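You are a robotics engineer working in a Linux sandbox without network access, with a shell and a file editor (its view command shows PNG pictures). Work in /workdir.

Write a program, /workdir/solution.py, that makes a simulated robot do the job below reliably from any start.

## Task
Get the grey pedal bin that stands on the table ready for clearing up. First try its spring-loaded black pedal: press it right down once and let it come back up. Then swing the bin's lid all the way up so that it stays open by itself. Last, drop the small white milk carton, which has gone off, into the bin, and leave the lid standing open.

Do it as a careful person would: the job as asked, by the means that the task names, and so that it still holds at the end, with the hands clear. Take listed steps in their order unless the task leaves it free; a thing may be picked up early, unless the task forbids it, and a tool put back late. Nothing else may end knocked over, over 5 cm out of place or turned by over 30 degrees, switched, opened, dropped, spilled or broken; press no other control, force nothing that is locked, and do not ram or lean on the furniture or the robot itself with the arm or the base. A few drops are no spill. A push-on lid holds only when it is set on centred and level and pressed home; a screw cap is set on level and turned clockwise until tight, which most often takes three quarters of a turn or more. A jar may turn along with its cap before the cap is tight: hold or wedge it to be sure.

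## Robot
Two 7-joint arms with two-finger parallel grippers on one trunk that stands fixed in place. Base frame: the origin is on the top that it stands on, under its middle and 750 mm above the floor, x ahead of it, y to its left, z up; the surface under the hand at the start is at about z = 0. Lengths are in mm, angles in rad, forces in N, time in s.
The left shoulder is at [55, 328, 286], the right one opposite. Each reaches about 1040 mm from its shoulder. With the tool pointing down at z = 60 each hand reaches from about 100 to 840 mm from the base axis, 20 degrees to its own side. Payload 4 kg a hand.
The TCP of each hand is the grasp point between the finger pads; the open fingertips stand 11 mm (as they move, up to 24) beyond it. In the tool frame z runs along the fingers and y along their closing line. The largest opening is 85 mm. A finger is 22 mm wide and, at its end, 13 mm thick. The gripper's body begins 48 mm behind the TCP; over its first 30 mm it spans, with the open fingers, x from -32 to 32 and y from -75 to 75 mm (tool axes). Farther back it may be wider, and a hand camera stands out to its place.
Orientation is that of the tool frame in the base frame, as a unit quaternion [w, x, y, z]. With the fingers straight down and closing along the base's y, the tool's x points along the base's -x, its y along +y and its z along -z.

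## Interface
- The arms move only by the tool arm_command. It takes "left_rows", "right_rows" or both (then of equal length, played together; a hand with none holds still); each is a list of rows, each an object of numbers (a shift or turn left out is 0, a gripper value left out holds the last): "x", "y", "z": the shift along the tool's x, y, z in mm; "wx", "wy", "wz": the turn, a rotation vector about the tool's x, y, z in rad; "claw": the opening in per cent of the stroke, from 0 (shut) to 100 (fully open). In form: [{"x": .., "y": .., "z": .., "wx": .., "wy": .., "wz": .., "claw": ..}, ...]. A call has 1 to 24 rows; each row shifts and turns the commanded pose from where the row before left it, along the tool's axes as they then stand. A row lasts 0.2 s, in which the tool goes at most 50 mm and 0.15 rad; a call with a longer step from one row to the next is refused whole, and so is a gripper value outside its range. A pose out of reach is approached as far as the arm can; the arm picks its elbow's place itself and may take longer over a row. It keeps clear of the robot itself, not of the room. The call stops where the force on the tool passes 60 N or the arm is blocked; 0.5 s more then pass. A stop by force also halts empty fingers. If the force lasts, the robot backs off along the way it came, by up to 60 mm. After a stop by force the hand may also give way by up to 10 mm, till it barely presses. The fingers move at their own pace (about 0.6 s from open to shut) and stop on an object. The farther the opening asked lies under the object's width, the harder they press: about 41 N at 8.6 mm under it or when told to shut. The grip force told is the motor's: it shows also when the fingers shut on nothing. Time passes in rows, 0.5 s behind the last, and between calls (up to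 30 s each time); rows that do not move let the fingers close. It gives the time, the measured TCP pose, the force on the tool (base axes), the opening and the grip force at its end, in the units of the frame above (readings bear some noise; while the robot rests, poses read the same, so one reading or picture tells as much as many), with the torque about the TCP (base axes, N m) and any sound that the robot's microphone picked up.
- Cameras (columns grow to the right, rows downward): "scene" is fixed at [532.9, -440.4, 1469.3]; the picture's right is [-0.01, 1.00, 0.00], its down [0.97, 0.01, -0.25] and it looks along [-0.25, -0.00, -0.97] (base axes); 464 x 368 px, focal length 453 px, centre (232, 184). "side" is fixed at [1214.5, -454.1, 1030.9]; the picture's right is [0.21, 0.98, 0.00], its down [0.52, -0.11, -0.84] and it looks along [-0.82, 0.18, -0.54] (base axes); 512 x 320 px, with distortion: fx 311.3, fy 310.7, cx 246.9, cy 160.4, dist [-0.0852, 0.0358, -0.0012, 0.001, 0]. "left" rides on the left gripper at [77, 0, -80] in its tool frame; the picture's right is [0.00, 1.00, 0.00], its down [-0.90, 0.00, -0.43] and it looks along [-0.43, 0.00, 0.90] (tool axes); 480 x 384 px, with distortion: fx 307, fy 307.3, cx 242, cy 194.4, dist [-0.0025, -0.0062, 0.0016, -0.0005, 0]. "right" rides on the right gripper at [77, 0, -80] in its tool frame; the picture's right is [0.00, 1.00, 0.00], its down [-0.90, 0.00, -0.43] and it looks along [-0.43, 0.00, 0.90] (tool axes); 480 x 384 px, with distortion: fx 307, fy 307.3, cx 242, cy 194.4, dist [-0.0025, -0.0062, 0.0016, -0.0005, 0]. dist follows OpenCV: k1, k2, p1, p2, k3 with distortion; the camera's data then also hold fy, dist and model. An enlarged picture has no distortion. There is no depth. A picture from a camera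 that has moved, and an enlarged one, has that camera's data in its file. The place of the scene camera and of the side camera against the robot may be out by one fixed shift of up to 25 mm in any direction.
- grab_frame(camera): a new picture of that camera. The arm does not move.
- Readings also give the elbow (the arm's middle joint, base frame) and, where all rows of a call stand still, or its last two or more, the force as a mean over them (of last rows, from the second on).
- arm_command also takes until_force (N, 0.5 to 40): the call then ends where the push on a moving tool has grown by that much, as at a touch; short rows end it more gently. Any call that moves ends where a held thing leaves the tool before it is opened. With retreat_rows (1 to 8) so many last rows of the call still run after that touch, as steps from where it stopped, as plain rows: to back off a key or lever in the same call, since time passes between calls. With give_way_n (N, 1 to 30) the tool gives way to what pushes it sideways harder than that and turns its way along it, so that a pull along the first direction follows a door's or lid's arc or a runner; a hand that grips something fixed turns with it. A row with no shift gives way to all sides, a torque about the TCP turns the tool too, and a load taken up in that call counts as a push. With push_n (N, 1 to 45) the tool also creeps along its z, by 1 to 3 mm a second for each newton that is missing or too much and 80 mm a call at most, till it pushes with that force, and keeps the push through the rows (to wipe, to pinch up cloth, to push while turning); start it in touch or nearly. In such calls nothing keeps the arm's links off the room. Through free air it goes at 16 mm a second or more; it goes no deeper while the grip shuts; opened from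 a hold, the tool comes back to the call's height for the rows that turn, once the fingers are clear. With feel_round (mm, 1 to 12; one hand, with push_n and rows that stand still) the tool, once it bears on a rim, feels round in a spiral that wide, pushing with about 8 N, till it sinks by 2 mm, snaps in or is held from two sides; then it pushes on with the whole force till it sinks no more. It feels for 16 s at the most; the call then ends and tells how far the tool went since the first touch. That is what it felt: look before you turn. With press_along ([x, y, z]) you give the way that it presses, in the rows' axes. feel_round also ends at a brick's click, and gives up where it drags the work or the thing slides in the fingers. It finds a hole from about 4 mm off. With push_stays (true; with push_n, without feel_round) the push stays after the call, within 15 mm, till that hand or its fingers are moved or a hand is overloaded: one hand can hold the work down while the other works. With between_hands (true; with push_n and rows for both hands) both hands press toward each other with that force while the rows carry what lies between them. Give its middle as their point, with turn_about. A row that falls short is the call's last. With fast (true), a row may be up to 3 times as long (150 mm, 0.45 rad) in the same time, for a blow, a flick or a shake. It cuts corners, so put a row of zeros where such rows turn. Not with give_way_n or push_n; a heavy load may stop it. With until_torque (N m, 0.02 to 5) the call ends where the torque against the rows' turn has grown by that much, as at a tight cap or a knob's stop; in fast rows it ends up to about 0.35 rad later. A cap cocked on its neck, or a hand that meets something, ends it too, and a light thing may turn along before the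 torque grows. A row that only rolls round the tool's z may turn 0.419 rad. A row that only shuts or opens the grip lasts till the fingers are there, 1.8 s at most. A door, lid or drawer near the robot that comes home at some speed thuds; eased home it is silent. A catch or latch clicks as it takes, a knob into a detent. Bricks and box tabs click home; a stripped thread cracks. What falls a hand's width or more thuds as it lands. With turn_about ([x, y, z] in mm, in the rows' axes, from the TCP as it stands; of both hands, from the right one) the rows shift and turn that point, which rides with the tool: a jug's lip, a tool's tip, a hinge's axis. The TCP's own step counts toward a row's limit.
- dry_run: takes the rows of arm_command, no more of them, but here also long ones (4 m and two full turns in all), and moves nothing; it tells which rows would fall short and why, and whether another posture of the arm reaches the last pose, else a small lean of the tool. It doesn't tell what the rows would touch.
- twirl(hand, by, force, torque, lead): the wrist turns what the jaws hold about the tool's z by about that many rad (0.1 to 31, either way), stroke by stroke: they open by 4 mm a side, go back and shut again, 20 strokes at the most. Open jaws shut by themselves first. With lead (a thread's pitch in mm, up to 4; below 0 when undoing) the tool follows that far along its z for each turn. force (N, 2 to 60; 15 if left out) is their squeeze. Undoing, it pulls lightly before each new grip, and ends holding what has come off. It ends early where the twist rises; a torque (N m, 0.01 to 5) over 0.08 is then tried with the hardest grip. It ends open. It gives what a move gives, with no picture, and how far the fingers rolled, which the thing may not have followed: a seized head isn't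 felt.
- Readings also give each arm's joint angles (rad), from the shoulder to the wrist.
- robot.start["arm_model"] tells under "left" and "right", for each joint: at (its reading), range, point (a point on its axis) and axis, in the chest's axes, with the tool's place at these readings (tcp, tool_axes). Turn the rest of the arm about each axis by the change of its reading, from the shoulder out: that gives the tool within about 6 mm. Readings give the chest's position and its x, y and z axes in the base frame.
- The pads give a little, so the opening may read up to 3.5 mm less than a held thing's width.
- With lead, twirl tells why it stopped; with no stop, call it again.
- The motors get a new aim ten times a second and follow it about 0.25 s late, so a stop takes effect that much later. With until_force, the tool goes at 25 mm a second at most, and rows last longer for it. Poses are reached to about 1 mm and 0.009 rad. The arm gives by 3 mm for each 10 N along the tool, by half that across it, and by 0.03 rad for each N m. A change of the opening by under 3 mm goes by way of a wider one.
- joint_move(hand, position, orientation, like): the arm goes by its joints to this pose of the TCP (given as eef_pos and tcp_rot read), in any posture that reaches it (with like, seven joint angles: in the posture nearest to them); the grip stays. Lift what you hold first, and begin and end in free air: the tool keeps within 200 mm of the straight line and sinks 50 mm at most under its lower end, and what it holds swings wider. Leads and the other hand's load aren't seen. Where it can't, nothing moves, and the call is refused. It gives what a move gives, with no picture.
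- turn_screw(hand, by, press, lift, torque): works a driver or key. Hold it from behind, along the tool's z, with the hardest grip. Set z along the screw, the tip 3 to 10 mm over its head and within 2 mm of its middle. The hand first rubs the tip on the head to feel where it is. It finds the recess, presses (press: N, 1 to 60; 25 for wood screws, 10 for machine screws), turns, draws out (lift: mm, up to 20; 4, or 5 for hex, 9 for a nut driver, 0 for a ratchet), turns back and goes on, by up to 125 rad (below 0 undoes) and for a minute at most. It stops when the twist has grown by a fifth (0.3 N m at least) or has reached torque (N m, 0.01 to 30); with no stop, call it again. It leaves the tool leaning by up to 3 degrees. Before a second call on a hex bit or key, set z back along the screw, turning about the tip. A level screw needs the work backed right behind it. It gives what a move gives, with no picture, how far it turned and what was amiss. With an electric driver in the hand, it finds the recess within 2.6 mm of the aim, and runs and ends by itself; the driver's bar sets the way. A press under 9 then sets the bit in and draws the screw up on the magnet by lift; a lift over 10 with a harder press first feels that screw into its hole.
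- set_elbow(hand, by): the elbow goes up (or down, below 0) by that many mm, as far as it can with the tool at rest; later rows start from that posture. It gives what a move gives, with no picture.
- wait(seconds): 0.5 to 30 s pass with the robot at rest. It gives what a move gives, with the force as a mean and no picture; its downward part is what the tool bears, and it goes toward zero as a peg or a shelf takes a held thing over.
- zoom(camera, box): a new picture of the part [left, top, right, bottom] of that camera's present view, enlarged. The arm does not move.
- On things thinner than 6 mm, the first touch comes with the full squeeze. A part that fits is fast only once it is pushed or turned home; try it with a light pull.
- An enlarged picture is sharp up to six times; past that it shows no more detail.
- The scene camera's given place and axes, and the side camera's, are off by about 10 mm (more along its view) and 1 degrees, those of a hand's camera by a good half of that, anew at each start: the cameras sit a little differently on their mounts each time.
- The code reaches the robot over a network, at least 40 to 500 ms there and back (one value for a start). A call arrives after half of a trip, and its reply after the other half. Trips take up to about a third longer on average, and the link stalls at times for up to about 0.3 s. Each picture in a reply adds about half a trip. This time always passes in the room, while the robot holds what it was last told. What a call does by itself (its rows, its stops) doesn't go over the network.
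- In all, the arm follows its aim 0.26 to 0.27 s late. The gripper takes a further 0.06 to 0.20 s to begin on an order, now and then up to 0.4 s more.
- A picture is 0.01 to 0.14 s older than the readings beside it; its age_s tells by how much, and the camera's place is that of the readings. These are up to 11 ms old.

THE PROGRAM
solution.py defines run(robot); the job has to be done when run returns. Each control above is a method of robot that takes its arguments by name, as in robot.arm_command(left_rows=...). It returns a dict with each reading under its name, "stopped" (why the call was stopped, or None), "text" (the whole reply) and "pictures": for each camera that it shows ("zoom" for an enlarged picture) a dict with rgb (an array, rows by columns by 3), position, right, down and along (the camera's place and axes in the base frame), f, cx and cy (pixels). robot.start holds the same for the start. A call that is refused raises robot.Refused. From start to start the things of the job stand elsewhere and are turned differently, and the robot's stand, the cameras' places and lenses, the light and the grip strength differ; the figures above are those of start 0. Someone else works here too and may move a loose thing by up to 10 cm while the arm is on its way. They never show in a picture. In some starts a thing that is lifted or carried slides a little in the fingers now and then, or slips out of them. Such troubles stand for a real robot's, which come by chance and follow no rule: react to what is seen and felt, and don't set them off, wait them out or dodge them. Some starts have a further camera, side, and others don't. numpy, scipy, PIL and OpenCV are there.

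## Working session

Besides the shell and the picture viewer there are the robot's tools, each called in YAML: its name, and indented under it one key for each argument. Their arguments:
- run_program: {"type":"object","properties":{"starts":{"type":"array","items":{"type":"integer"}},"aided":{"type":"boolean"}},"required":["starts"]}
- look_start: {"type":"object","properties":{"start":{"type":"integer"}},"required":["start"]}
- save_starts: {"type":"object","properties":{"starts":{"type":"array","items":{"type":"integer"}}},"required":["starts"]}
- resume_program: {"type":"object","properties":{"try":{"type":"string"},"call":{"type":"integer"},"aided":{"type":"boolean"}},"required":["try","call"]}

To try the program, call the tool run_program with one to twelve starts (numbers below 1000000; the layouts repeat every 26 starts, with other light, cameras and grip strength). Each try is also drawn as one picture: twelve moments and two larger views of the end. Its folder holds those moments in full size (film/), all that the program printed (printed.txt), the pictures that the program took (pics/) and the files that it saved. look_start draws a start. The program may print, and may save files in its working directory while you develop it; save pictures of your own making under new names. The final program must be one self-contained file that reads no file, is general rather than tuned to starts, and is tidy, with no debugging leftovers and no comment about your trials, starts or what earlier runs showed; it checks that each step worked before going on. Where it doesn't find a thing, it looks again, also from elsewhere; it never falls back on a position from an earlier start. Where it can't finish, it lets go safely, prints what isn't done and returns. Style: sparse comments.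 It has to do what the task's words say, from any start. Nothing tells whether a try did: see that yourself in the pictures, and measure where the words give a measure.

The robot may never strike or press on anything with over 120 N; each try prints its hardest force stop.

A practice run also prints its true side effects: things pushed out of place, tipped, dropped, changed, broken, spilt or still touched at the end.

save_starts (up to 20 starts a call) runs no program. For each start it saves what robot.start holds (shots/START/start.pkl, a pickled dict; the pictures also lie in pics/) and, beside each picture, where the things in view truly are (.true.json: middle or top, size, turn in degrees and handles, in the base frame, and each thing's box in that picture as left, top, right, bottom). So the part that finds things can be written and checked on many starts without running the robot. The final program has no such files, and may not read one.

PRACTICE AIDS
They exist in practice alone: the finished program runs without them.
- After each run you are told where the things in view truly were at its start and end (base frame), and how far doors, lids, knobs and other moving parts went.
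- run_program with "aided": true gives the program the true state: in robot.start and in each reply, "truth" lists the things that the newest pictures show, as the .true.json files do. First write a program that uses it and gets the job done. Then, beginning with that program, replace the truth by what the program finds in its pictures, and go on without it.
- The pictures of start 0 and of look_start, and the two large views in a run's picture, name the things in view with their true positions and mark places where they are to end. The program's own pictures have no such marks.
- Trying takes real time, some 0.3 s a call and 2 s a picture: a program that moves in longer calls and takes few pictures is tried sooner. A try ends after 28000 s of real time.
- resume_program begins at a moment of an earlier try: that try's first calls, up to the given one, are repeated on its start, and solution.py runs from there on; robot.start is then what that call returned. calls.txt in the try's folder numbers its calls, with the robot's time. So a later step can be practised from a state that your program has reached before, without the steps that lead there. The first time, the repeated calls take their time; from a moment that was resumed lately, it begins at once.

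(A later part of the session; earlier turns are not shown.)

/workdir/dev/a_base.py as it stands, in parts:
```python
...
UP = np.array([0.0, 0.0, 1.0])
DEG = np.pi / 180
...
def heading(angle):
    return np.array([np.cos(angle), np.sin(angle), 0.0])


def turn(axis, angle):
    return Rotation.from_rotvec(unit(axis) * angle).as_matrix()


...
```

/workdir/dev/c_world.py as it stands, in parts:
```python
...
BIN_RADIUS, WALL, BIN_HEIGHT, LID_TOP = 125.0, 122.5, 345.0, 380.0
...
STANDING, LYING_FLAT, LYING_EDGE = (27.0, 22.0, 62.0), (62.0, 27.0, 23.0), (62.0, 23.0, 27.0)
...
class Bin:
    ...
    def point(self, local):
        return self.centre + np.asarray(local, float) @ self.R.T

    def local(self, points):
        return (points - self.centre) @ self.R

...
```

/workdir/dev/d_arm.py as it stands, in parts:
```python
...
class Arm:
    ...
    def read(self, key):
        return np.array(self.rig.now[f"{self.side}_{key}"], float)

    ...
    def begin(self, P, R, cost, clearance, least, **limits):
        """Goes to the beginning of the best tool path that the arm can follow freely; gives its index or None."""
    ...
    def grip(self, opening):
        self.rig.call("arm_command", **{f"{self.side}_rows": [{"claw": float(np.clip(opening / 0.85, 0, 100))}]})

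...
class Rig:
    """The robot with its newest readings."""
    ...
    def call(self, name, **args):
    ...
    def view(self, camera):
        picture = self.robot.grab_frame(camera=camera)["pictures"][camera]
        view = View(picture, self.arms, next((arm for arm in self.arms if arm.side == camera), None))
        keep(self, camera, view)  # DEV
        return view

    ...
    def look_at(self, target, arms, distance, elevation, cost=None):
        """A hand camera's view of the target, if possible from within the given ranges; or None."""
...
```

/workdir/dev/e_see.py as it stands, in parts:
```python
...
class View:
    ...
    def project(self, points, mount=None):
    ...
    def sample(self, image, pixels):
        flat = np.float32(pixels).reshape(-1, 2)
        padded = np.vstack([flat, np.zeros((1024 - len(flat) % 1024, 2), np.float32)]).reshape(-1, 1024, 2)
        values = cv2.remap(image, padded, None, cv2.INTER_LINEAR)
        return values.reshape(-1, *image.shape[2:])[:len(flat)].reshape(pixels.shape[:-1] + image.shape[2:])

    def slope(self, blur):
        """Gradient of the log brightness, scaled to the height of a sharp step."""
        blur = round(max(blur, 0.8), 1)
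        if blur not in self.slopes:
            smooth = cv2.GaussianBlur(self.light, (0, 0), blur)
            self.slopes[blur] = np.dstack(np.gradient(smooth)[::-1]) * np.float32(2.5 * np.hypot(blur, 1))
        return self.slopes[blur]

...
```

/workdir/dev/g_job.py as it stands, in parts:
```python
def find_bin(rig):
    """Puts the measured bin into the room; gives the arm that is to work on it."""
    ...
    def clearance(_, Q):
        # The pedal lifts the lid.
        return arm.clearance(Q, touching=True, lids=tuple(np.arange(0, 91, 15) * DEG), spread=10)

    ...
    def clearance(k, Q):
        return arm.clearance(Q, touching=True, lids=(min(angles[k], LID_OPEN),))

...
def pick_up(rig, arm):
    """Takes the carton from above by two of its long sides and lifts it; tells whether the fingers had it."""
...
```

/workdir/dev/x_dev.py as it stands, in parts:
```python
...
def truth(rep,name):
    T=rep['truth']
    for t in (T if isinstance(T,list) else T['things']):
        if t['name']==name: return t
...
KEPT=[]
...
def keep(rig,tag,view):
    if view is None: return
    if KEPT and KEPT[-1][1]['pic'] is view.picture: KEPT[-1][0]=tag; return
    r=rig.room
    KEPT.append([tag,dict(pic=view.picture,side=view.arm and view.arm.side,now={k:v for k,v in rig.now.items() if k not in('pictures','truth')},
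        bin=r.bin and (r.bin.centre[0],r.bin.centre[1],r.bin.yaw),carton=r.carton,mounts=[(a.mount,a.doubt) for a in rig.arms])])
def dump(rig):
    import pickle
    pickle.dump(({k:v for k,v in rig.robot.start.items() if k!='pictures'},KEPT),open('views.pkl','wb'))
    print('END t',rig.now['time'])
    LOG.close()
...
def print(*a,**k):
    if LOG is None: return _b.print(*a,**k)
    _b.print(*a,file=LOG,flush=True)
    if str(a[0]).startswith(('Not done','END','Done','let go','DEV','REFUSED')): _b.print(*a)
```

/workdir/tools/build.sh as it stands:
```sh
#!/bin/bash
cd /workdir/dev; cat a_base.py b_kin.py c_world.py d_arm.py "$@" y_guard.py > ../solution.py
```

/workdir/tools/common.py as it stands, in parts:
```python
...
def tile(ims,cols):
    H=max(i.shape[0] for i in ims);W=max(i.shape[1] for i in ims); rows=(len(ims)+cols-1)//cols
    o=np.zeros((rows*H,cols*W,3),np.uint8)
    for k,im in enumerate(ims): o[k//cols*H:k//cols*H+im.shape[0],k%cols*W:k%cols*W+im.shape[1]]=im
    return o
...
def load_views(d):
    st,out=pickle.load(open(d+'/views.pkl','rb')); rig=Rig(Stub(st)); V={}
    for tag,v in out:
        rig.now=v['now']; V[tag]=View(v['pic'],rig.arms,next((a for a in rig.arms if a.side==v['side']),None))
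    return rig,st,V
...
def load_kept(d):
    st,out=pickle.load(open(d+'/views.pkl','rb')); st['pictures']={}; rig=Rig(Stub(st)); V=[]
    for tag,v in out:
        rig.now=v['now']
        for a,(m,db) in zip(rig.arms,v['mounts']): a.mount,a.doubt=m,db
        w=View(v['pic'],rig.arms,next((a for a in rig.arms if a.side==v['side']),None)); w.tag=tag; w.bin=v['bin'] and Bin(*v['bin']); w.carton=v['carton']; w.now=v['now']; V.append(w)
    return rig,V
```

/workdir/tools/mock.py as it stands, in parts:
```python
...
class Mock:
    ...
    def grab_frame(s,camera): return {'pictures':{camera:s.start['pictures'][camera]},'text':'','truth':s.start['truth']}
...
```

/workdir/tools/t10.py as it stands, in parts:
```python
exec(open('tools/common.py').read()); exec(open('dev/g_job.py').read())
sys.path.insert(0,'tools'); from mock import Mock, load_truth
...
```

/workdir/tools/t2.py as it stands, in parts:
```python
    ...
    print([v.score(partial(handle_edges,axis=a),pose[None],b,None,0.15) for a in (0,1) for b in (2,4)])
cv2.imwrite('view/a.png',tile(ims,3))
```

run_program:
  starts: [150,151,153,154,159,163]

```text
start 150: the program ran to its end; ended at 247 s after 118 calls; force stops 0; side effects: none; picture: runs/020_start150/film.png
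truly, at the start (base frame, mm): pedal middle [250.0, -420.0, 39.0], turned to -0.0 degrees (shut 0.0, open 6.0); pedal bin lid middle [250.0, -569.0, 363.0], turned to -0.0 degrees (shut 0.0, open 94.0); milk carton middle [462.0, -320.0, 62.0], turned 81.0 degrees; spool of braid middle [330.0, 300.0, 11.0], turned -98.0 degrees; long wooden rule middle [410.0, 411.0, 2.0], turned 0.0 degrees; pedal bin middle [250.0, -570.0, 173.0], turned -180.0 degrees; sorting tray middle [530.0, 260.0, 18.0], turned -90.0 degrees; magnifying glass middle [320.0, 150.0, 9.0], turned -10.0 degrees; hook rig middle [555.0, -364.0, 0.0]; hook pouch middle [333.0, -131.0, 11.0]; hook rig middle [575.0, -353.0, 0.0]; empty pouch middle [505.0, -168.0, 2.0]
truly, at the end (base frame, mm): pedal middle [250.0, -420.0, 39.0], turned to -0.0 degrees (shut 0.0, open 6.0); pedal bin lid middle [250.0, -718.0, 474.0], turned to 94.0 degrees (shut 0.0, open 94.0); milk carton middle [421.0, -528.0, 26.0], turned 34.0 degrees; bin top [250.0, -570.0, 24.0], turned 180.0 degrees; spool of braid middle [330.0, 300.0, 11.0], turned -98.0 degrees; long wooden rule middle [410.0, 411.0, 2.0], turned 0.0 degrees; sorting tray middle [530.0, 260.0, 18.0], turned -90.0 degrees; magnifying glass middle [320.0, 150.0, 9.0], turned -10.0 degrees
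truly, parts that move: pedal turns from 0 (shut) to 6 (open) degrees: -0 at the start, -0 to 6.5 on the way, -0 at the end; pedal bin lid turns from 0 (shut) to 94 (open) degrees: -0 at the start, -0 to 94 on the way, 94 at the end; clip jaw turns from 0 (shut) to 24 (open) degrees: -0 at the start, -0 to -0 on the way, -0 at the end
DEV empty bin -> True
DEV harness offset [-54.14  42.56   0.  ]
DEV harness drop [ 345.9 -449.4  472.6]
let go at [ 345.8 -449.4  472.6] 233.0 heard: thud
Done: the pedal was tried, the carton is in the bin and the lid stands open.
END t 247.3

start 151: the program ran to its end; ended at 200 s after 100 calls; force stops 0; side effects: none; picture: runs/020_start151/film.png
truly, at the start (base frame, mm): pedal middle [250.0, -420.0, 39.0], turned to -0.0 degrees (shut 0.0, open 6.0); pedal bin lid middle [250.0, -569.0, 363.0], turned to -0.0 degrees (shut 0.0, open 94.0); milk carton middle [491.0, -314.0, 62.0], turned 52.0 degrees; spool of braid middle [330.0, 300.0, 11.0], turned -98.0 degrees; long wooden rule middle [410.0, 411.0, 2.0], turned 0.0 degrees; pedal bin middle [250.0, -570.0, 173.0], turned -180.0 degrees; sorting tray middle [530.0, 260.0, 18.0], turned -90.0 degrees; magnifying glass middle [320.0, 150.0, 9.0], turned -10.0 degrees; hook rig middle [555.0, -364.0, 0.0]; hook pouch middle [333.0, -131.0, 11.0]; hook rig middle [575.0, -353.0, 0.0]; empty pouch middle [505.0, -168.0, 2.0]
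truly, at the end (base frame, mm): pedal middle [250.0, -420.0, 39.0], turned to -0.0 degrees (shut 0.0, open 6.0); pedal bin lid middle [250.0, -718.0, 474.0], turned to 94.0 degrees (shut 0.0, open 94.0); milk carton middle [350.0, -356.0, 26.0], turned 35.0 degrees; bin top [250.0, -570.0, 24.0], turned 180.0 degrees; spool of braid middle [330.0, 300.0, 11.0], turned -98.0 degrees; long wooden rule middle [410.0, 411.0, 2.0], turned 0.0 degrees; sorting tray middle [530.0, 260.0, 18.0], turned -90.0 degrees; magnifying glass middle [320.0, 150.0, 9.0], turned -10.0 degrees
truly, parts that move: pedal turns from 0 (shut) to 6 (open) degrees: -0 at the start, -0 to 6.5 on the way, -0 at the end; pedal bin lid turns from 0 (shut) to 94 (open) degrees: -0 at the start, -0 to 94 on the way, 94 at the end
DEV empty bin -> True
DEV harness offset [-75.1  -32.99   0.  ]
DEV harness drop [ 341.8 -467.   507.7]
let go at [ 342.1 -466.8  508.3] 186.8 heard: thud
Done: the pedal was tried, the carton is in the bin and the lid stands open.
END t 199.6

start 153: the program ran to its end; ended at 285 s after 125 calls; force stops 0; side effects: none; picture: runs/020_start153/film.png
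truly, at the start (base frame, mm): pedal middle [250.0, -420.0, 39.0], turned to -0.0 degrees (shut 0.0, open 6.0); pedal bin lid middle [250.0, -569.0, 363.0], turned to -0.0 degrees (shut 0.0, open 94.0); milk carton middle [548.0, 21.0, 62.0], turned -43.0 degrees; spool of braid middle [330.0, 300.0, 11.0], turned -98.0 degrees; long wooden rule middle [410.0, 411.0, 2.0], turned 0.0 degrees; pedal bin middle [250.0, -570.0, 173.0], turned -180.0 degrees; sorting tray middle [530.0, 260.0, 18.0], turned -90.0 degrees; magnifying glass middle [320.0, 150.0, 9.0], turned -10.0 degrees; hook rig middle [555.0, -364.0, 0.0]; hook pouch middle [333.0, -131.0, 11.0]; hook rig middle [575.0, -353.0, 0.0]; empty pouch middle [505.0, -168.0, 2.0]
truly, at the end (base frame, mm): pedal middle [250.0, -420.0, 39.0], turned to -0.0 degrees (shut 0.0, open 6.0); pedal bin lid middle [250.0, -718.0, 474.0], turned to 94.0 degrees (shut 0.0, open 94.0); milk carton middle [296.0, -564.0, 50.0], turned 82.0 degrees; bin top [250.0, -570.0, 24.0], turned 180.0 degrees; spool of braid middle [330.0, 300.0, 11.0], turned -98.0 degrees; long wooden rule middle [410.0, 411.0, 2.0], turned 0.0 degrees; sorting tray middle [530.0, 260.0, 18.0], turned -90.0 degrees; magnifying glass middle [320.0, 150.0, 9.0], turned -10.0 degrees
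truly, parts that move: pedal turns from 0 (shut) to 6 (open) degrees: -0 at the start, -0 to 6.5 on the way, -0 at the end; pedal bin lid turns from 0 (shut) to 94 (open) degrees: -0 at the start, -0 to 94 on the way, 94 at the end
DEV empty bin -> True
DEV harness offset [40.93 51.3   0.  ]
DEV harness drop [ 448.7 -179.4  373.8]
let go at [ 448.9 -179.   373.6] 226.3 heard: thud
let go at [ 258.3 -577.5  327.8] 275.4 heard: thud
Done: the pedal was tried, the carton is in the bin and the lid stands open.
END t 284.3

start 154: the program ran to its end; ended at 444 s after 162 calls; force stops 0; side effects: none; picture: runs/020_start154/film.png
truly, at the start (base frame, mm): pedal middle [250.0, -420.0, 39.0], turned to -0.0 degrees (shut 0.0, open 6.0); pedal bin lid middle [250.0, -569.0, 363.0], turned to -0.0 degrees (shut 0.0, open 94.0); milk carton middle [562.0, -11.0, 63.0], turned -63.0 degrees; spool of braid middle [330.0, 300.0, 11.0], turned -98.0 degrees; long wooden rule middle [410.0, 411.0, 2.0], turned 0.0 degrees; pedal bin middle [250.0, -570.0, 173.0], turned -180.0 degrees; sorting tray middle [530.0, 260.0, 18.0], turned -90.0 degrees; magnifying glass middle [320.0, 150.0, 9.0], turned -10.0 degrees; hook rig middle [555.0, -364.0, 0.0]; hook pouch middle [333.0, -131.0, 11.0]; hook rig middle [575.0, -353.0, 0.0]; empty pouch middle [505.0, -168.0, 2.0]
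truly, at the end (base frame, mm): pedal middle [250.0, -420.0, 39.0], turned to -0.0 degrees (shut 0.0, open 6.0); pedal bin lid middle [250.0, -718.0, 474.0], turned to 94.0 degrees (shut 0.0, open 94.0); milk carton middle [257.0, -579.0, 50.0], turned 46.0 degrees; spool of braid middle [330.0, 300.0, 11.0], turned -98.0 degrees; long wooden rule middle [410.0, 411.0, 2.0], turned 0.0 degrees; sorting tray middle [530.0, 260.0, 18.0], turned -90.0 degrees; magnifying glass middle [320.0, 150.0, 9.0], turned -10.0 degrees
truly, parts that move: pedal turns from 0 (shut) to 6 (open) degrees: -0 at the start, -0 to 6.5 on the way, -0 at the end; pedal bin lid turns from 0 (shut) to 94 (open) degrees: -0 at the start, -0 to 94 on the way, 94 at the end
DEV empty bin -> True
DEV harness offset [ 10.73 -40.32   0.  ]
DEV harness drop [ 416.  -270.6  436.2]
let go at [ 415.9 -270.7  436.6] 190.0 heard: thud
let go at [ 247.8 -582.5  327.5] 432.6 heard: thud
Done: the pedal was tried, the carton is in the bin and the lid stands open.
END t 444.1

start 159: the program did not end by itself; ended at 467 s after 173 calls; force stops 0; side effects: none; picture: runs/020_start159/film.png
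truly, at the start (base frame, mm): pedal middle [658.0, 615.0, 39.0], turned to -0.0 degrees (shut 0.0, open 6.0); pedal bin lid middle [552.0, 721.0, 363.0], turned to -0.0 degrees (shut 0.0, open 94.0); milk carton middle [663.0, 118.0, 63.0], turned 69.0 degrees; hook rig middle [430.0, 317.0, 0.0]; hook rig middle [406.0, 285.0, 0.0]; hook rig middle [437.0, 325.0, 0.0]; hook rig middle [475.0, 338.0, 0.0]; hook rig middle [482.0, 360.0, 0.0]; unsorted hook rig middle [302.0, -158.0, 0.0]
truly, at the end (base frame, mm): pedal middle [658.0, 615.0, 39.0], turned to -0.0 degrees (shut 0.0, open 6.0); pedal bin lid middle [447.0, 826.0, 474.0], turned to 94.0 degrees (shut 0.0, open 94.0); milk carton middle [756.0, 326.0, 36.0], turned 51.0 degrees; bin top [552.0, 721.0, 24.0], turned 45.0 degrees; unsorted hook rig middle [134.0, 65.0, 1.0]; unsorted hook rig middle [187.0, 66.0, 1.0]; unsorted hook rig middle [165.0, 41.0, 1.0]; unsorted hook rig middle [201.0, 75.0, 1.0]; unsorted hook rig middle [195.0, 24.0, 1.0]; unsorted hook rig middle [223.0, 40.0, 1.0]; unsorted hook rig middle [246.0, 40.0, 1.0]; leader line pack middle [-146.0, 230.0, 10.0], turned 79.0 degrees; charging cable middle [-148.0, 314.0, 3.0]; unsorted hook rig middle [264.0, -31.0, 1.0]; unsorted hook rig middle [302.0, -158.0, 0.0]; unsorted hook rig middle [307.0, -23.0, 1.0]
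truly, parts that move: pedal turns from 0 (shut) to 6 (open) degrees: -0 at the start, -0 to 6.5 on the way, -0 at the end; pedal bin lid turns from 0 (shut) to 94 (open) degrees: -0 at the start, -0 to 94 on the way, 94 at the end; hook box lid turns from 0 (shut) to 160 (open) degrees: -0 at the start, -0 to -0 on the way, -0 at the end; kitchen scale tare button slides from 0 (shut) to 2 (open) mm: -0 at the start, -0 to -0 on the way, -0 at the end; ink pad lid turns from 0 (shut) to 180 (open) degrees: 180 at the start, 180 to 180 on the way, 180 at the end; clip jaw turns from 0 (shut) to 24 (open) degrees: -0 at the start, -0 to -0 on the way, -0 at the end; clip jaw turns from 0 (shut) to 24 (open) degrees: -0 at the start, -0 to -0 on the way, -0 at the end
DEV empty bin -> True
DEV harness offset [-20.93   9.1    0.  ]
DEV harness drop [620.7 363.2 407.4]
let go at [620.9 362.7 407. ] 168.2 heard: thud
DEV GUARD: out of real time

start 163: the program ran to its end; ended at 244 s after 123 calls; force stops 0; side effects: none; picture: runs/020_start163/film.png
truly, at the start (base frame, mm): pedal middle [658.0, 615.0, 39.0], turned to -0.0 degrees (shut 0.0, open 6.0); pedal bin lid middle [552.0, 721.0, 363.0], turned to -0.0 degrees (shut 0.0, open 94.0); milk carton middle [718.0, 211.0, 64.0], turned -78.0 degrees; hook rig middle [430.0, 317.0, 0.0]; hook rig middle [406.0, 285.0, 0.0]; hook rig middle [437.0, 325.0, 0.0]; hook rig middle [475.0, 338.0, 0.0]; hook rig middle [482.0, 360.0, 0.0]; unsorted hook rig middle [302.0, -158.0, 0.0]
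truly, at the end (base frame, mm): pedal middle [658.0, 615.0, 39.0], turned to -0.0 degrees (shut 0.0, open 6.0); pedal bin lid middle [447.0, 826.0, 474.0], turned to 94.0 degrees (shut 0.0, open 94.0); milk carton middle [554.0, 680.0, 50.0], turned -13.0 degrees; unsorted hook rig middle [302.0, -158.0, 0.0]
truly, parts that move: pedal turns from 0 (shut) to 6 (open) degrees: -0 at the start, -0 to 6.5 on the way, -0 at the end; pedal bin lid turns from 0 (shut) to 94 (open) degrees: -0 at the start, -0 to 94 on the way, 94 at the end
DEV empty bin -> True
DEV harness offset [-2.57 31.8   0.  ]
DEV harness drop [721.3 207.8 213. ]
let go at [721. 209. 213.] 184.4 heard: thud
let go at [530.9 705.6 354.6] 233.6 heard: thud
Done: the pedal was tried, the carton is in the bin and the lid stands open.
END t 243.6
```

```bash
cd /workdir; grep -h "^inside" runs/020*/log.txt; cat > tools/ins.py <<'EOF'
exec(open('tools/common.py').read())
ims=[]
for d in sys.argv[1:]:
  for run in sorted(glob.glob('runs/'+d)):
    if not os.path.exists(run+'/views.pkl'): continue
    rig,V=load_kept(run)
    for v in V:
        if v.tag=='inside':
            x,y=np.meshgrid(*[np.arange(-130,131,1.25)]*2)
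            px=v.project(v.bin.point(np.dstack([x,y,np.full(x.shape,65)])))
            im=v.sample(v.rgb,px)[:,:,::-1]; im=(255*(im/255)**0.6).clip(0,255).astype(np.uint8).copy()
            cv2.circle(im,(104,104),int(108/1.25),(0,255,0),1)
            cv2.putText(im,run[-3:],(3,14),0,0.5,(0,255,255),1); ims.append(im)
cv2.imwrite('view/a.png',tile(ims,7))
EOF
python tools/ins.py '020*' '018*' '017*'
```

```text
inside 2278 [3.33 4.06 4.5  4.54] 5088
inside 2285 [3.32 4.02 4.49 4.54] 6592
inside 2280 [3.15 3.98 4.48 4.53] 6880
inside 2285 [3.15 4.08 4.53 4.57] 5456
inside 2285 [3.1  4.08 4.57 4.61] 7824
inside 2285 [3.27 4.15 4.85 5.08] 4096
inside 2285 [3.06 3.84 4.3  4.35] 5328
inside 2285 [3.01 3.84 4.7  4.92] 6144
inside 2271 [2.9  3.68 4.2  4.27] 7984
inside 2283 [3.19 3.77 4.28 4.33] 8192
inside 2285 [3.2  3.83 4.7  4.9 ] 6720
```

View /workdir/view/a.png

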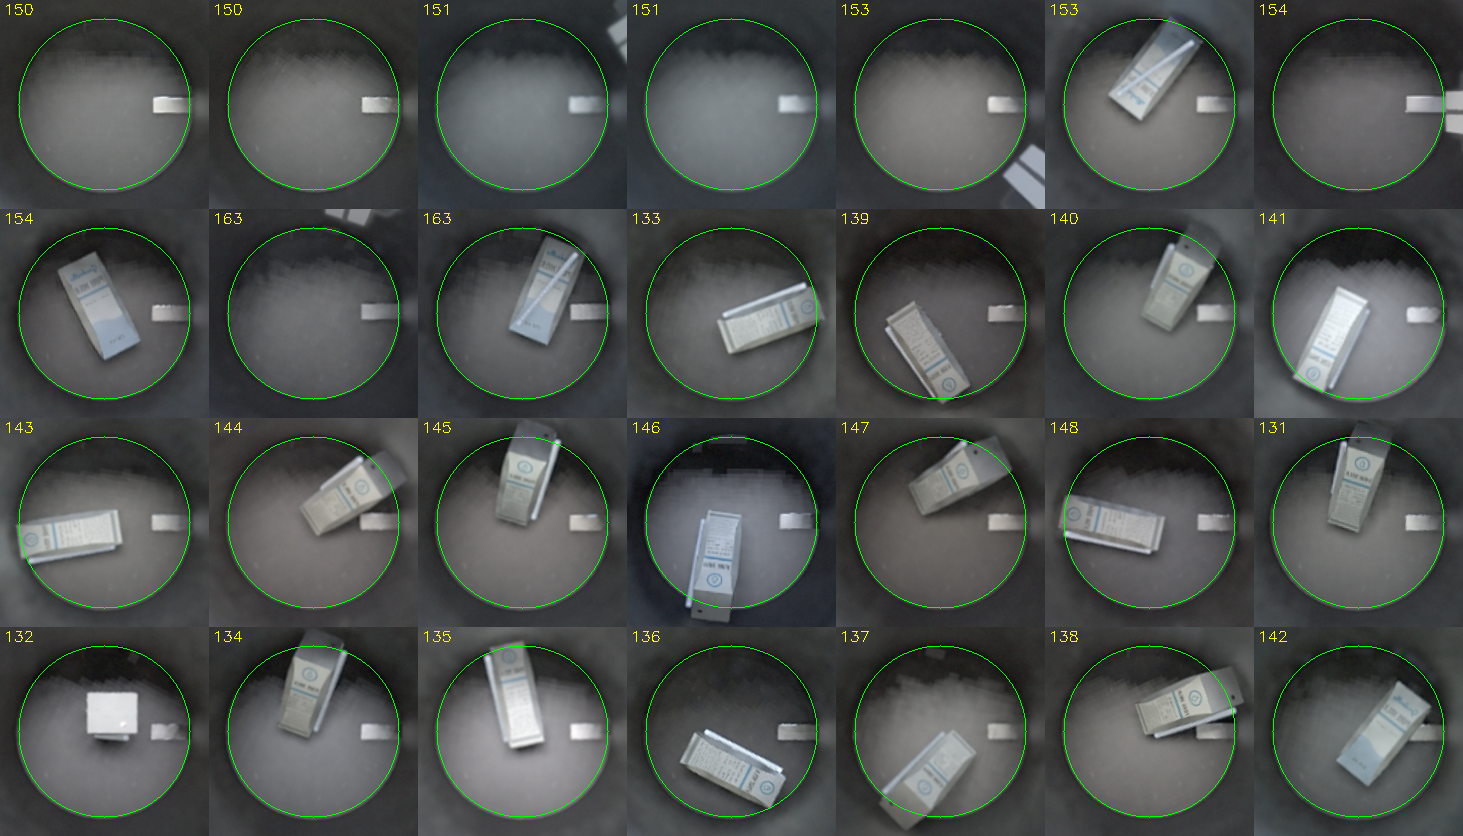

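```bash
cd /workdir; cat > tools/ins2.py <<'EOF'
exec(open('tools/common.py').read())
for d in sys.argv[1:]:
  for run in sorted(glob.glob('runs/'+d)):
    if not os.path.exists(run+'/views.pkl'): continue
    rig,V=load_kept(run)
    for v in V:
        if v.tag=='inside':
            bin_=v.bin; x,y=np.meshgrid(*[np.arange(-100,101,2)]*2)
            floor=bin_.point(np.dstack([x,y,np.full(x.shape,65)])); px=v.project(floor)
            at_rim = bin_.local(floor + (v.eye - floor) * (BIN_HEIGHT - 65) / (v.eye[2] - 65))
            seen=(np.hypot(x,y)<100)&(np.hypot(at_rim[...,0],at_rim[...,1])<108)&(v.sample(v.open,px)>0)&((x<45)|(np.abs(y)>26))
            g=np.linalg.norm(v.sample(v.slope(1.0),px),axis=-1)
            lit=v.sample(cv2.GaussianBlur(v.light,(0,0),1),px)
            fine=np.linalg.norm(v.sample(v.slope(1.0)/np.hypot(1,1)-v.slope(4.0)/np.hypot(4,1),px),axis=-1)*1.41
            print(run[-3:],seen.sum(),[int(4*(seen&(g>t)).sum()) for t in (0.2,0.3,0.4,0.5)],[int(4*(seen&(fine>t)).sum()) for t in (0.1,0.15,0.2,0.3)], bin_.local(v.eye).round())
EOF
python tools/ins2.py '020*' '018*' '017*'; grep -v "hop\|^  pedal\|^  lid" runs/020_start159/log.txt | cut -c1-150 | sed -n '/harness drop/,$p'
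```

```text
150 7104 [1900, 524, 156, 28] [1492, 404, 136, 16] [  4.   4. 628.]
150 7104 [1980, 348, 44, 0] [1600, 372, 60, 0] [  2.   3. 586.]
151 7104 [2728, 880, 232, 4] [1440, 424, 128, 0] [  0.   1. 594.]
151 7104 [2788, 912, 344, 36] [1804, 516, 204, 12] [ -0.  -1. 621.]
153 7104 [2832, 1236, 384, 136] [2088, 648, 272, 52] [  1.  -1. 598.]
153 7104 [6908, 4000, 2580, 1848] [8632, 5880, 4132, 2192] [ -1.  -2. 583.]
154 7104 [1920, 448, 68, 4] [1268, 320, 76, 0] [  0.   1. 585.]
154 7104 [5572, 2860, 1904, 1484] [8644, 5820, 4052, 2112] [ -1.  -3. 584.]
163 7104 [2224, 632, 168, 4] [2552, 888, 344, 16] [ -6. -12. 590.]
163 7104 [5832, 3304, 2092, 1396] [8152, 5264, 3704, 2000] [ -0.  -0. 590.]
133 7104 [5040, 2904, 1992, 1536] [6568, 4172, 3128, 2264] [  0.  -0. 581.]
139 7104 [6328, 3608, 2192, 1396] [7948, 5208, 3992, 2540] [  1.   2. 636.]
140 7104 [4752, 2488, 1640, 1168] [6112, 4172, 3024, 1580] [  8.  -0. 602.]
141 7104 [7228, 4632, 2960, 1720] [8412, 5196, 3344, 1432] [  2.  -2. 615.]
143 7104 [7076, 4012, 2044, 1104] [7748, 4924, 3572, 1944] [ -2.   3. 597.]
144 7104 [3968, 2432, 1616, 1096] [5328, 3672, 2748, 1548] [-12.  -7. 622.]
145 7104 [6504, 3792, 2424, 1700] [7452, 5460, 4280, 2736] [  2.  -1. 616.]
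146 7104 [6984, 4244, 2672, 1572] [8520, 5308, 3532, 1808] [  1.   1. 603.]
147 7104 [5100, 3180, 2304, 1596] [6852, 4812, 3340, 1652] [  5.   3. 635.]
148 7104 [7604, 4696, 2820, 1668] [8732, 5700, 4368, 2732] [  8.   1. 629.]
131 7104 [5980, 3236, 2008, 1364] [7084, 4972, 3768, 2288] [ -1.   2. 630.]
132 7104 [6136, 4180, 3028, 2212] [7744, 5180, 3788, 1956] [ -0.  -0. 608.]
134 7104 [6844, 4008, 2308, 1480] [7288, 5320, 4160, 2420] [ -2.   3. 629.]
135 7104 [6876, 4280, 2640, 1516] [7784, 5332, 3724, 2140] [  1.   7. 634.]
136 7104 [6172, 4436, 3272, 2548] [9372, 6860, 5632, 3836] [ -3.   0. 599.]
137 7104 [6600, 3772, 1804, 592] [7596, 4548, 2860, 888] [  2.  -2. 595.]
138 7104 [4792, 3076, 1884, 1240] [6016, 3936, 2844, 1796] [ -3.  -5. 597.]
142 7104 [5356, 2768, 1672, 1240] [7524, 4660, 3088, 1584] [ -2.   5. 598.]
DEV harness drop [620.7 363.2 407.4]
let go at [620.9 362.7 407. ] 168.2 heard: thud
  viewpoints left 392 325
     (27.0, 22.0, 62.0) 0.48 [735.9 332.7] 135.0
     (62.0, 27.0, 23.0) 0.56 [785.9 287.7] 130.0
     (62.0, 23.0, 27.0) 0.50 [780.9 287.7] 130.0
carton view [620.9 362.7] 0.5622943152753911 (62.0, 27.0, 23.0) [785.9  287.7    0.     2.27]
  viewpoints left 371 321
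     (27.0, 22.0, 62.0) 0.51 [740.9 332.7] 135.0
     (62.0, 27.0, 23.0) 0.53 [755.9 322.7] 130.0
     (62.0, 23.0, 27.0) 0.63 [755.9 327.7] 140.0
carton view [785.9 287.7] 0.6335431920577935 (62.0, 23.0, 27.0) [755.9  327.7    0.     2.44]
  viewpoints left 377 316
     (27.0, 22.0, 62.0) 0.55 [745.9 327.7] 45.0
     (62.0, 27.0, 23.0) 0.66 [775.9 297.7] 130.0
     (62.0, 23.0, 27.0) 0.60 [760.9 307.7] 130.0
carton view [755.9 327.7] 0.6594750125089227 (62.0, 27.0, 23.0) [775.9  297.7    0.     2.27]
  viewpoints left 360 302
     (27.0, 22.0, 62.0) 0.48 [820.9 262.7] 29.999999999999996
     (62.0, 27.0, 23.0) 0.54 [755.9 327.7] 140.0
     (62.0, 23.0, 27.0) 0.78 [755.9 327.7] 140.0
carton view [775.9 297.7] 0.7776968425901599 (62.0, 23.0, 27.0) [755.9  327.7    0.     2.44]
  viewpoints left 332 272
     (27.0, 22.0, 62.0) 0.54 [819. 259.] 29.999999999999996
     (62.0, 27.0, 23.0) 0.57 [759. 329.] 140.0
     (62.0, 23.0, 27.0) 0.67 [759. 329.] 140.0
carton view [764. 324.] 0.6666196338477791 (62.0, 23.0, 27.0) [759.   329.     0.     2.44]
  viewpoints left 425 329
     (27.0, 22.0, 62.0) 0.50 [779. 349.] 45.0
     (62.0, 27.0, 23.0) 0.56 [774. 304.] 130.0
     (62.0, 23.0, 27.0) 0.51 [769. 304.] 119.99999999999999
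carton view [759. 329.] 0.5592282088342831 (62.0, 27.0, 23.0) [774.   304.     0.     2.27]
carton fit [758.18 323.14   4.18   2.29] [0.42 1.   0.26 1.  ]
  viewpoints left 384 294
     (27.0, 22.0, 62.0) 0.59 [834. 254.] 135.0
     (62.0, 27.0, 23.0) 0.69 [759. 334.] 140.0
     (62.0, 23.0, 27.0) 0.76 [754. 329.] 140.0
carton view [774. 304.] 0.758722595865951 (62.0, 23.0, 27.0) [754.   329.     0.     2.44]
  viewpoints left 392 337
     (27.0, 22.0, 62.0) 0.59 [734. 334.] 135.0
     (62.0, 27.0, 23.0) 0.61 [784. 289.] 130.0
     (62.0, 23.0, 27.0) 0.56 [779. 289.] 130.0
carton view [754. 329.] 0.6051159624869522 (62.0, 27.0, 23.0) [784.   289.     0.     2.27]
  viewpoints left 236 155
     (27.0, 22.0, 62.0) 0.57 [ -73. 1105.] 45.0
     (62.0, 27.0, 23.0) 0.58 [   7. 1210.] 140.0
     (62.0, 23.0, 27.0) 0.46 [  12. 1205.] 140.0
carton view [ -28. 1110.] 0.5830977944367092 (62.0, 27.0, 23.0) [   7.   1210.      0.      2.44]
  viewpoints left 198 157
     (27.0, 22.0, 62.0) 0.69 [  22. 1210.] 45.0
     (62.0, 27.0, 23.0) 0.46 [ -53. 1150.] 130.0
     (62.0, 23.0, 27.0) 0.45 [  22. 1215.] 150.0
carton view [   7. 1210.] 0.6908260696533581 (27.0, 22.0, 62.0) [  22.   1210.      0.      0.79]
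carton fit [  18.34 1209.53   -2.48    0.86] [0.1  1.   0.47 1.  ]
  viewpoints left 167 123
     (27.0, 22.0, 62.0) 0.50 [ -18. 1150.] 45.0
     (62.0, 27.0, 23.0) 0.52 [  -8. 1220.] 140.0
     (62.0, 23.0, 27.0) 0.49 [  -8. 1220.] 140.0
carton view [  22. 1210.] 0.5151412300620531 (62.0, 27.0, 23.0) [  -8.   1220.      0.      2.44]
  viewpoints left 227 171
     (27.0, 22.0, 62.0) 0.64 [  42. 1185.] 45.0
     (62.0, 27.0, 23.0) 0.50 [ -48. 1145.] 130.0
     (62.0, 23.0, 27.0) 0.47 [  32. 1205.] 150.0
carton view [  -8. 1220.] 0.6449355757842421 (27.0, 22.0, 62.0) [  42.   1185.      0.      0.79]
  viewpoints left 234 195
     (27.0, 22.0, 62.0) 0.64 [  60. 1187.] 45.0
     (62.0, 27.0, 23.0) 0.54 [ -45. 1152.] 140.0
     (62.0, 23.0, 27.0) 0.45 [ -10. 1212.] 40.0
carton view [  50. 1182.] 0.636045336501768 (27.0, 22.0, 62.0) [  60.   1187.      0.      0.79]
  viewpoints left 223 181
     (27.0, 22.0, 62.0) 0.61 [ -60. 1127.] 45.0
     (62.0, 27.0, 23.0) 0.62 [  -5. 1227.] 140.0
     (62.0, 23.0, 27.0) 0.58 [ -75. 1167.] 130.0
carton view [  60. 1187.] 0.624508765635749 (62.0, 27.0, 23.0) [  -5.   1227.      0.      2.44]
  viewpoints left 174 144
     (27.0, 22.0, 62.0) 0.61 [  65. 1202.] 135.0
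     (62.0, 27.0, 23.0) 0.48 [  40. 1217.] 140.0
     (62.0, 23.0, 27.0) 0.49 [ -35. 1142.] 130.0
carton view [  -5. 1227.] 0.6141401539469504 (27.0, 22.0, 62.0) [  65.   1202.      0.      2.36]
  viewpoints left 160 131
     (27.0, 22.0, 62.0) 0.64 [ -50. 1137.] 45.0
     (62.0, 27.0, 23.0) 0.58 [  -5. 1232.] 140.0
     (62.0, 23.0, 27.0) 0.49 [  -5. 1232.] 140.0
carton view [  65. 1202.] 0.6374872890476649 (27.0, 22.0, 62.0) [ -50.   1137.      0.      0.79]
  viewpoints left 203 165
     (27.0, 22.0, 62.0) 0.45 [834. 436.] 119.99999999999999
     (62.0, 27.0, 23.0) 0.50 [879. 316.] 29.999999999999996
     (62.0, 23.0, 27.0) 0.49 [884. 311.] 40.0
carton view [884. 396.] 0.4999883744915645 (62.0, 27.0, 23.0) [879.   316.     0.     0.52]
  viewpoints left 564 139
     (27.0, 22.0, 62.0) 0.60 [-44. 200.] 165.0
     (62.0, 27.0, 23.0) 0.53 [-164.  230.] 170.0
     (62.0, 23.0, 27.0) 0.48 [-79. 220.] 0.0
carton view [-64. 180.] 0.5987214105384813 (27.0, 22.0, 62.0) [-44.   200.     0.     2.88]
  viewpoints left 781 118
     (27.0, 22.0, 62.0) 0.43 [-174.  230.] 165.0
     (62.0, 27.0, 23.0) 0.34 [ 41. 310.] 10.0
     (62.0, 23.0, 27.0) 0.33 [ 41. 305.] 10.0
carton view [-44. 200.] 0.4314142342281408 (27.0, 22.0, 62.0) [-174.    230.      0.      2.88]
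  viewpoints left 208 154
DEV GUARD: out of real time
```

```bash
cd /workdir; cat > tools/pics.py <<'EOF'
import sys,glob,cv2,numpy as np
exec(open('tools/common.py').read())
# pics.py run first count scale cols
fs=[f for f in sorted(glob.glob('runs/%s/pics/*.png'%sys.argv[1])) if int(os.path.basename(f)[:3])>=int(sys.argv[2])][:int(sys.argv[3])]; sc=float(sys.argv[4]); ims=[]
for f in fs:
    im=cv2.resize(cv2.imread(f),None,fx=sc,fy=sc,interpolation=cv2.INTER_AREA); cv2.putText(im,os.path.basename(f)[:-4],(3,14),0,0.5,(0,255,255),1); ims.append(im)
cv2.imwrite('view/a.png',tile(ims,int(sys.argv[5])))
EOF
ls runs/020_start159/pics | grep png | tr '\n' ' '; grep -n "wait" runs/020_start159/calls.txt; grep -v "hop\|^  pedal\|^  lid\|^     (\|viewp" runs/020_start154/log.txt | cut -c1-150 | sed -n '/harness drop/,$p'
```

```text
000_left.png 000_right.png 000_scene.png 000_side.png 001_scene.png 002_side.png 003_left.png 004_right.png 008_left.png 009_scene.png 010_side.png 014_left.png 017_left.png 019_scene.png 020_side.png 021_left.png 022_right.png 025_left.png 028_left.png 033_left.png 078_left.png 090_left.png 093_left.png 096_left.png 099_left.png 101_left.png 104_left.png 107_left.png 109_left.png 120_left.png 122_left.png 125_left.png 128_left.png 129_scene.png 130_side.png 131_left.png 132_right.png 135_left.png 137_left.png 140_left.png 143_left.png 144_scene.png 145_side.png 146_left.png 147_right.png 153_left.png 155_left.png 158_left.png 160_left.png 161_scene.png 162_side.png 163_left.png 164_right.png 167_left.png 169_left.png 171_left.png 173_left.png 174_scene.png 175_side.png 176_left.png 177_right.png 185_left.png 186_scene.png 187_side.png 188_left.png 189_right.png 193_left.png 198_left.png 199_scene.png 200_side.png 201_left.png 202_right.png 95:95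 169.8 s wait
DEV harness drop [ 416.  -270.6  436.2]
let go at [ 415.9 -270.7  436.6] 190.0 heard: thud
carton view [ 415.9 -270.7] 0.5444494355485987 (62.0, 27.0, 23.0) [ 420.9  -150.7     0.      1.22]
carton view [ 420.9 -150.7] 0.6711108231833622 (62.0, 27.0, 23.0) [ 420.9 -150.7    0.     1.4]
carton fit [ 418.03 -151.38    5.82    1.32] [0.53 1.   0.69 1.  ]
carton view [ 420.9 -150.7] 0.5796042199471337 (62.0, 23.0, 27.0) [ 415.9  -150.7     0.      1.22]
carton fit [ 420.05 -153.34   -3.71    1.33] [0.61 1.   0.49 1.  ]
carton view [ 415.9 -150.7] 0.5892434294504016 (62.0, 23.0, 27.0) [ 420.9 -150.7    0.     1.4]
carton fit [ 416.69 -151.78   -0.76    1.33] [0.48 1.   0.62 1.  ]
carton view [ 422. -150.] 0.6848763735848589 (62.0, 27.0, 23.0) [ 422.  -150.     0.     1.4]
carton view [ 422. -150.] 0.6507263797070182 (27.0, 22.0, 62.0) [347.   -50.     0.     2.88]
carton view [347. -50.] 0.602482917959894 (62.0, 27.0, 23.0) [ 417.  -150.     0.     1.4]
carton view [ 417. -150.] 0.5604862533656411 (62.0, 27.0, 23.0) [307.   -65.     0.     2.97]
carton view [ 272. -138.] 0.5443946256889842 (62.0, 23.0, 27.0) [ 257.  -153.     0.     1.4]
carton view [ 257. -153.] 0.5597754551514769 (62.0, 27.0, 23.0) [327.   -43.     0.     2.97]
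carton view [327. -43.] 0.6358849834437786 (62.0, 27.0, 23.0) [262.  -48.    0.    1.4]
carton view [262. -48.] 0.561074114347574 (27.0, 22.0, 62.0) [387.   -63.     0.     2.88]
carton view [332. 312.] 0.43954436529844154 (27.0, 22.0, 62.0) [372.   237.     0.     2.36]
carton view [380. -54.] 0.6268716010004504 (62.0, 27.0, 23.0) [ 420.  -154.     0.     1.4]
carton view [ 420. -154.] 0.536170125025687 (62.0, 27.0, 23.0) [ 415.  -154.     0.     1.4]
carton fit [ 417.78 -151.73    2.8     1.34] [0.65 1.   0.58 1.  ]
  begin 1466 974 free 16 cost 0.1 [ 0.44  0.41 -0.02  1.91  0.    0.82  0.88]
pregrasp [-2.21 -0.78 -0.27  0.05] [[0.46 1.  ]] 0.1987891986419667 0.06310834842558806 2
down t 410.3 p [417.6, -150.3, 27.3] F [0.7, 0.3, -0.3] w 85.1 q [0.449, 0.661, -0.019, 2.016, 0.03, 0.461, 0.853] stop None | 
gripped t 412.1 p [417.5, -150.0, 27.5] F [-0.4, 0.1, 0.3] w 65.8 q [0.44, 0.661, -0.026, 2.016, 0.026, 0.463, 0.859] stop None | 
lifted t 414.8 p [418.2, -151.3, 137.5] F [-0.3, -0.1, -2.8] w 65.8 q [0.442, 0.431, -0.019, 1.92, 0.005, 0.787, 0.881] stop None | 
  begin 817 218 free 25 cost 7.3 [-0.15 -0.25  0.61  1.45  0.11  1.6   0.18]
over t 422.3 p [246.8, -582.3, 496.1] F [0.1, -1.0, -2.4] w 65.8 q [-0.145, -0.243, 0.616, 1.452, 0.105, 1.602, 0.183] stop None | 
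lowered t 431.5 p [247.6, -582.2, 327.2] F [-0.3, -0.6, -2.9] w 65.0 q [-0.173, -0.269, 0.66, 2.012, 0.122, 1.056, 0.194] stop None | 
let go at [ 247.8 -582.5  327.5] 432.6 heard: thud
inside 2285 [3.01 3.84 4.7  4.92] 6144
lid 0.7812988497949848 0.0
Done: the pedal was tried, the carton is in the bin and the lid stands open.
END t 444.1
```

```bash
cd /workdir; python tools/pics.py 020_start159 120 12 0.8 4; cp view/a.png view/b.png; python - <<'EOF'
exec(open('tools/common.py').read())
rig,V=load_kept('runs/020_start154'); ims=[]
for k,v in enumerate(V):
    if v.tag in('carton','pregrasp') and v.now['time']>190:
        im=cv2.resize(v.picture['rgb'][:,:,::-1],None,fx=0.75,fy=0.75,interpolation=cv2.INTER_AREA); cv2.putText(im,'%d %s'%(k,v.tag),(3,14),0,0.5,(0,255,255),1); ims.append(im)
cv2.imwrite('view/a.png',tile(ims[:4]+ims[-4:],4))
EOF
```

```text
(no output)
```

View /workdir/view/b.png

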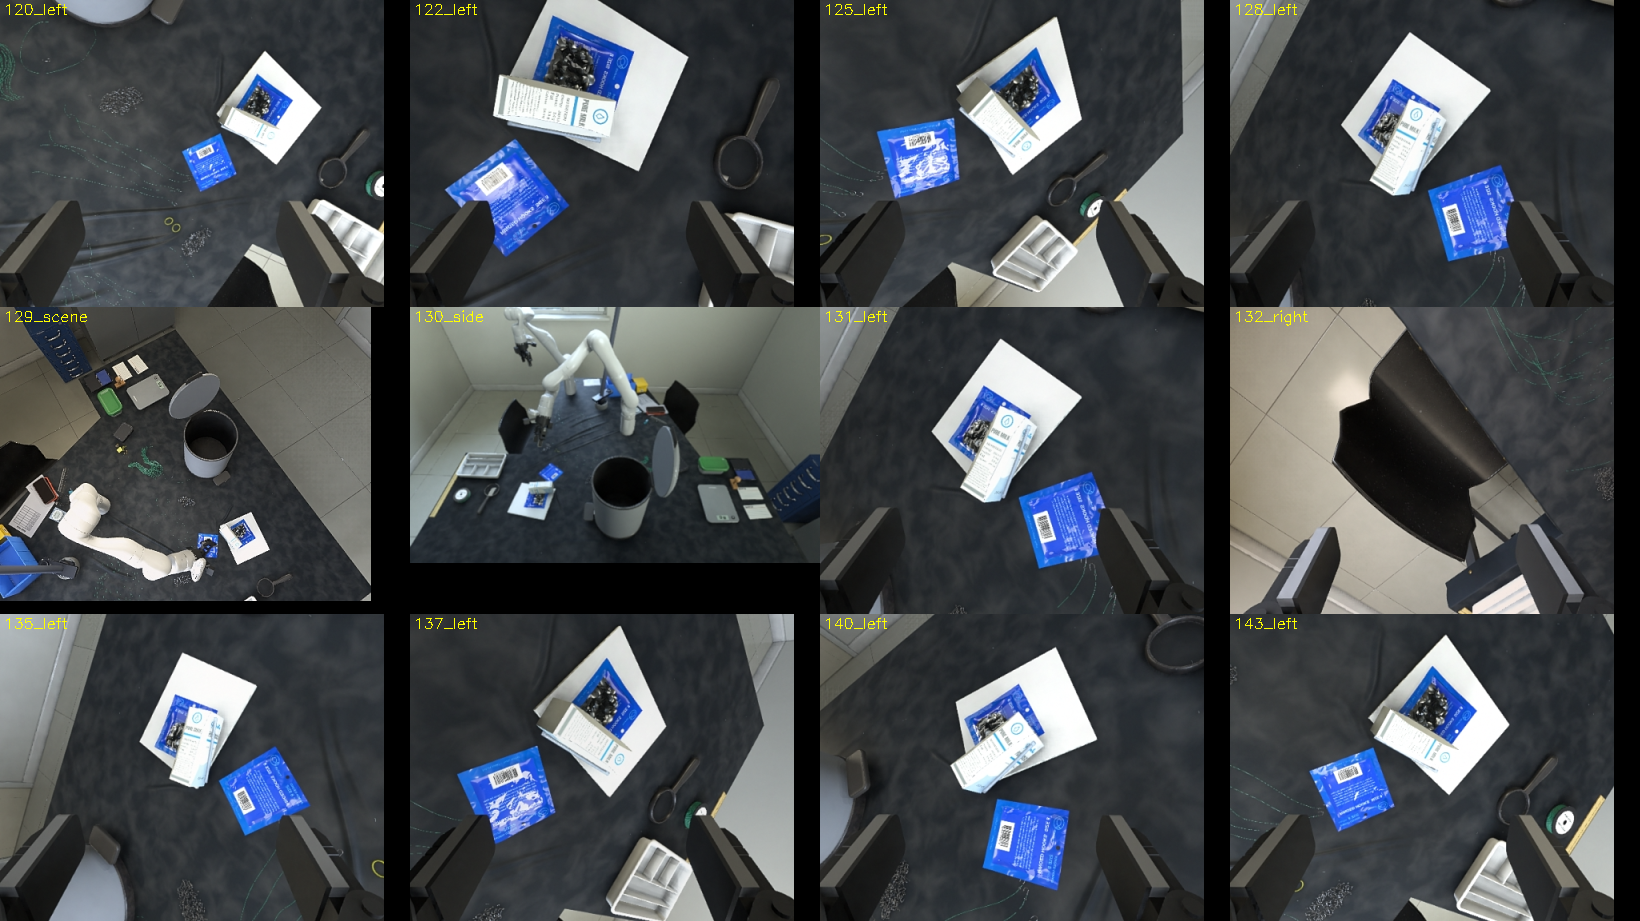

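View /workdir/view/a.png

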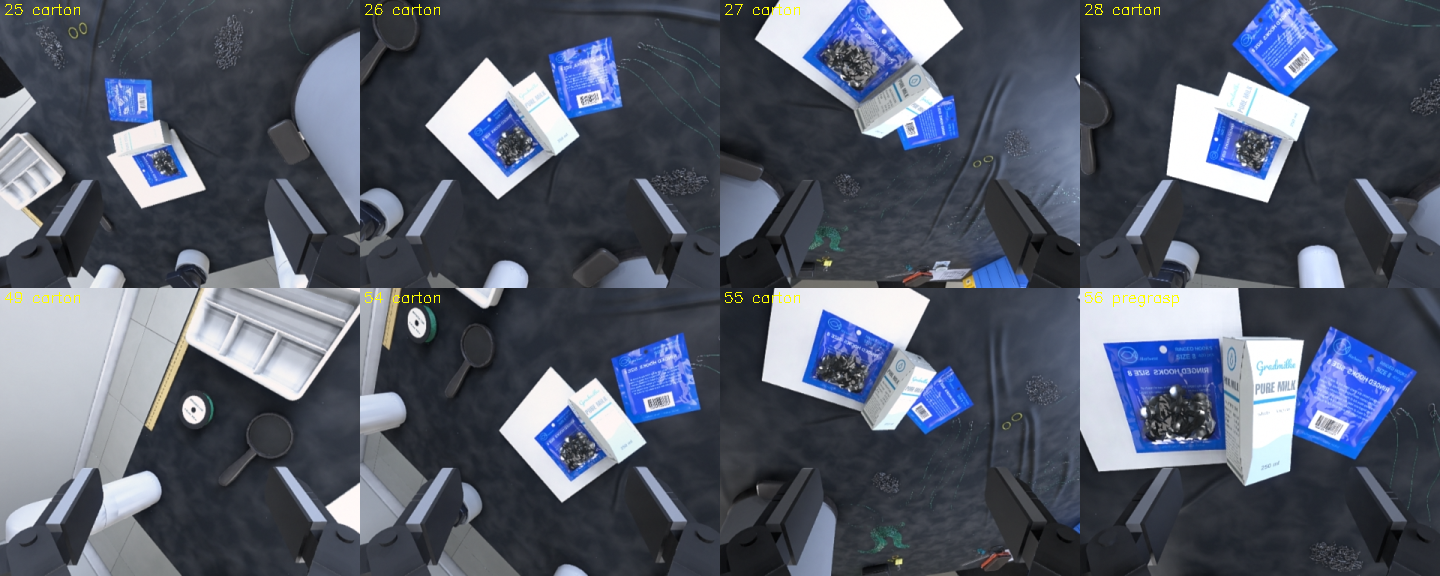

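```bash
cd /workdir; cat > dev/z_data.py <<'EOF'

_fit = fit
def run(robot):
    global fit
    rig = Rig(robot); rng = np.random.default_rng(int(abs(rig.now['right_force'][0]*977+rig.now['left_force'][1]*131+rig.now['left_force'][2]*1731)))
    arm = find_bin(rig); room = rig.room
    fit = lambda views, shape, guesses, *a: (guesses[0][0], None, np.ones((1, 2)))
    def true_carton():
        for cam in [arm.side] + rig.fixed_cameras:
            t = truth(robot.grab_frame(camera=cam), 'milk carton')
            if t: return t
    # places in the bin's frame: board, pouches, tray, wall, pedal
    local = [(467,-70), (440,-110), (400,-255), (690,-250), (215,-40), (90,-190), (420,-140), (300,-200), (520,-40), (600,-120), (230,-130)]
    try:
        t = true_carton()
        for n in range(6):
            standing = t['foot_top_z'][1] - t['foot_top_z'][0] > 105
            room.half = STANDING if standing else LYING_FLAT
            room.carton = np.r_[t['centre'][:2], t['centre'][2] - (62 if standing else 27), (t['yaw'] + 90) * DEG]; room.spread = 120
            arm.grip(85)
            if not any(pick_up(rig, arm) for _ in range(2)):
                print('DEV no grasp', t); break
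            for _ in range(10):
                if not arm.holding: break
                p = room.bin.point([*local[rng.integers(len(local))], 0]) + np.r_[rng.normal(0, 15, 2), rng.uniform(200, 420)]
                R = Rotation.from_rotvec(rng.uniform(-3, 3, (30, 1)) * UP).as_matrix() @ turn(heading(rng.uniform(0, 7)), rng.uniform(5, 35) * DEG) @ arm.R
                if arm.begin(p[None, None].repeat(30, 0), R[:, None], np.zeros(30), lambda _, Q: arm.clearance(Q, opening=85), 15) is not None: break
            arm.grip(85); rig.call('wait', seconds=2)
            first = len(KEPT); at = room.carton[:2].copy(); views = []
            def cost(eyes, _):
                return -np.minimum(np.min([np.linalg.norm(eyes - v.eye, axis=1) for v in views], 0), 300) / 60 if views else np.zeros(len(eyes))
            for _ in range(3):
                v = rig.look_at(np.r_[at, 60], [arm], (460, 560), (55, 85), cost); keep(rig, 'wide', v); views += [v] if v else []
            t = true_carton()
            for cam in rig.fixed_cameras: rig.view(cam)
            if t is None: print('DEV lost'); break
            views = []
            for _ in range(3):
                v = rig.look_at(np.r_[t['centre'][:2] + rng.normal(0, 10, 2), 60], [arm], (280, 380), (50, 80), cost); keep(rig, 'near', v); views += [v] if v else []
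            for k in KEPT[first:]: k[1]['case'] = (n, t, at)
            print('DEV case', n, at.round(), t['centre'], t['yaw'], t['tilt'])
    except Failure as e: print('DEV', e)
    dump(rig)
EOF
tools/build.sh e_see.py f_find.py x_dev.py g_job.py z_data.py
```

```text
(no output)
```

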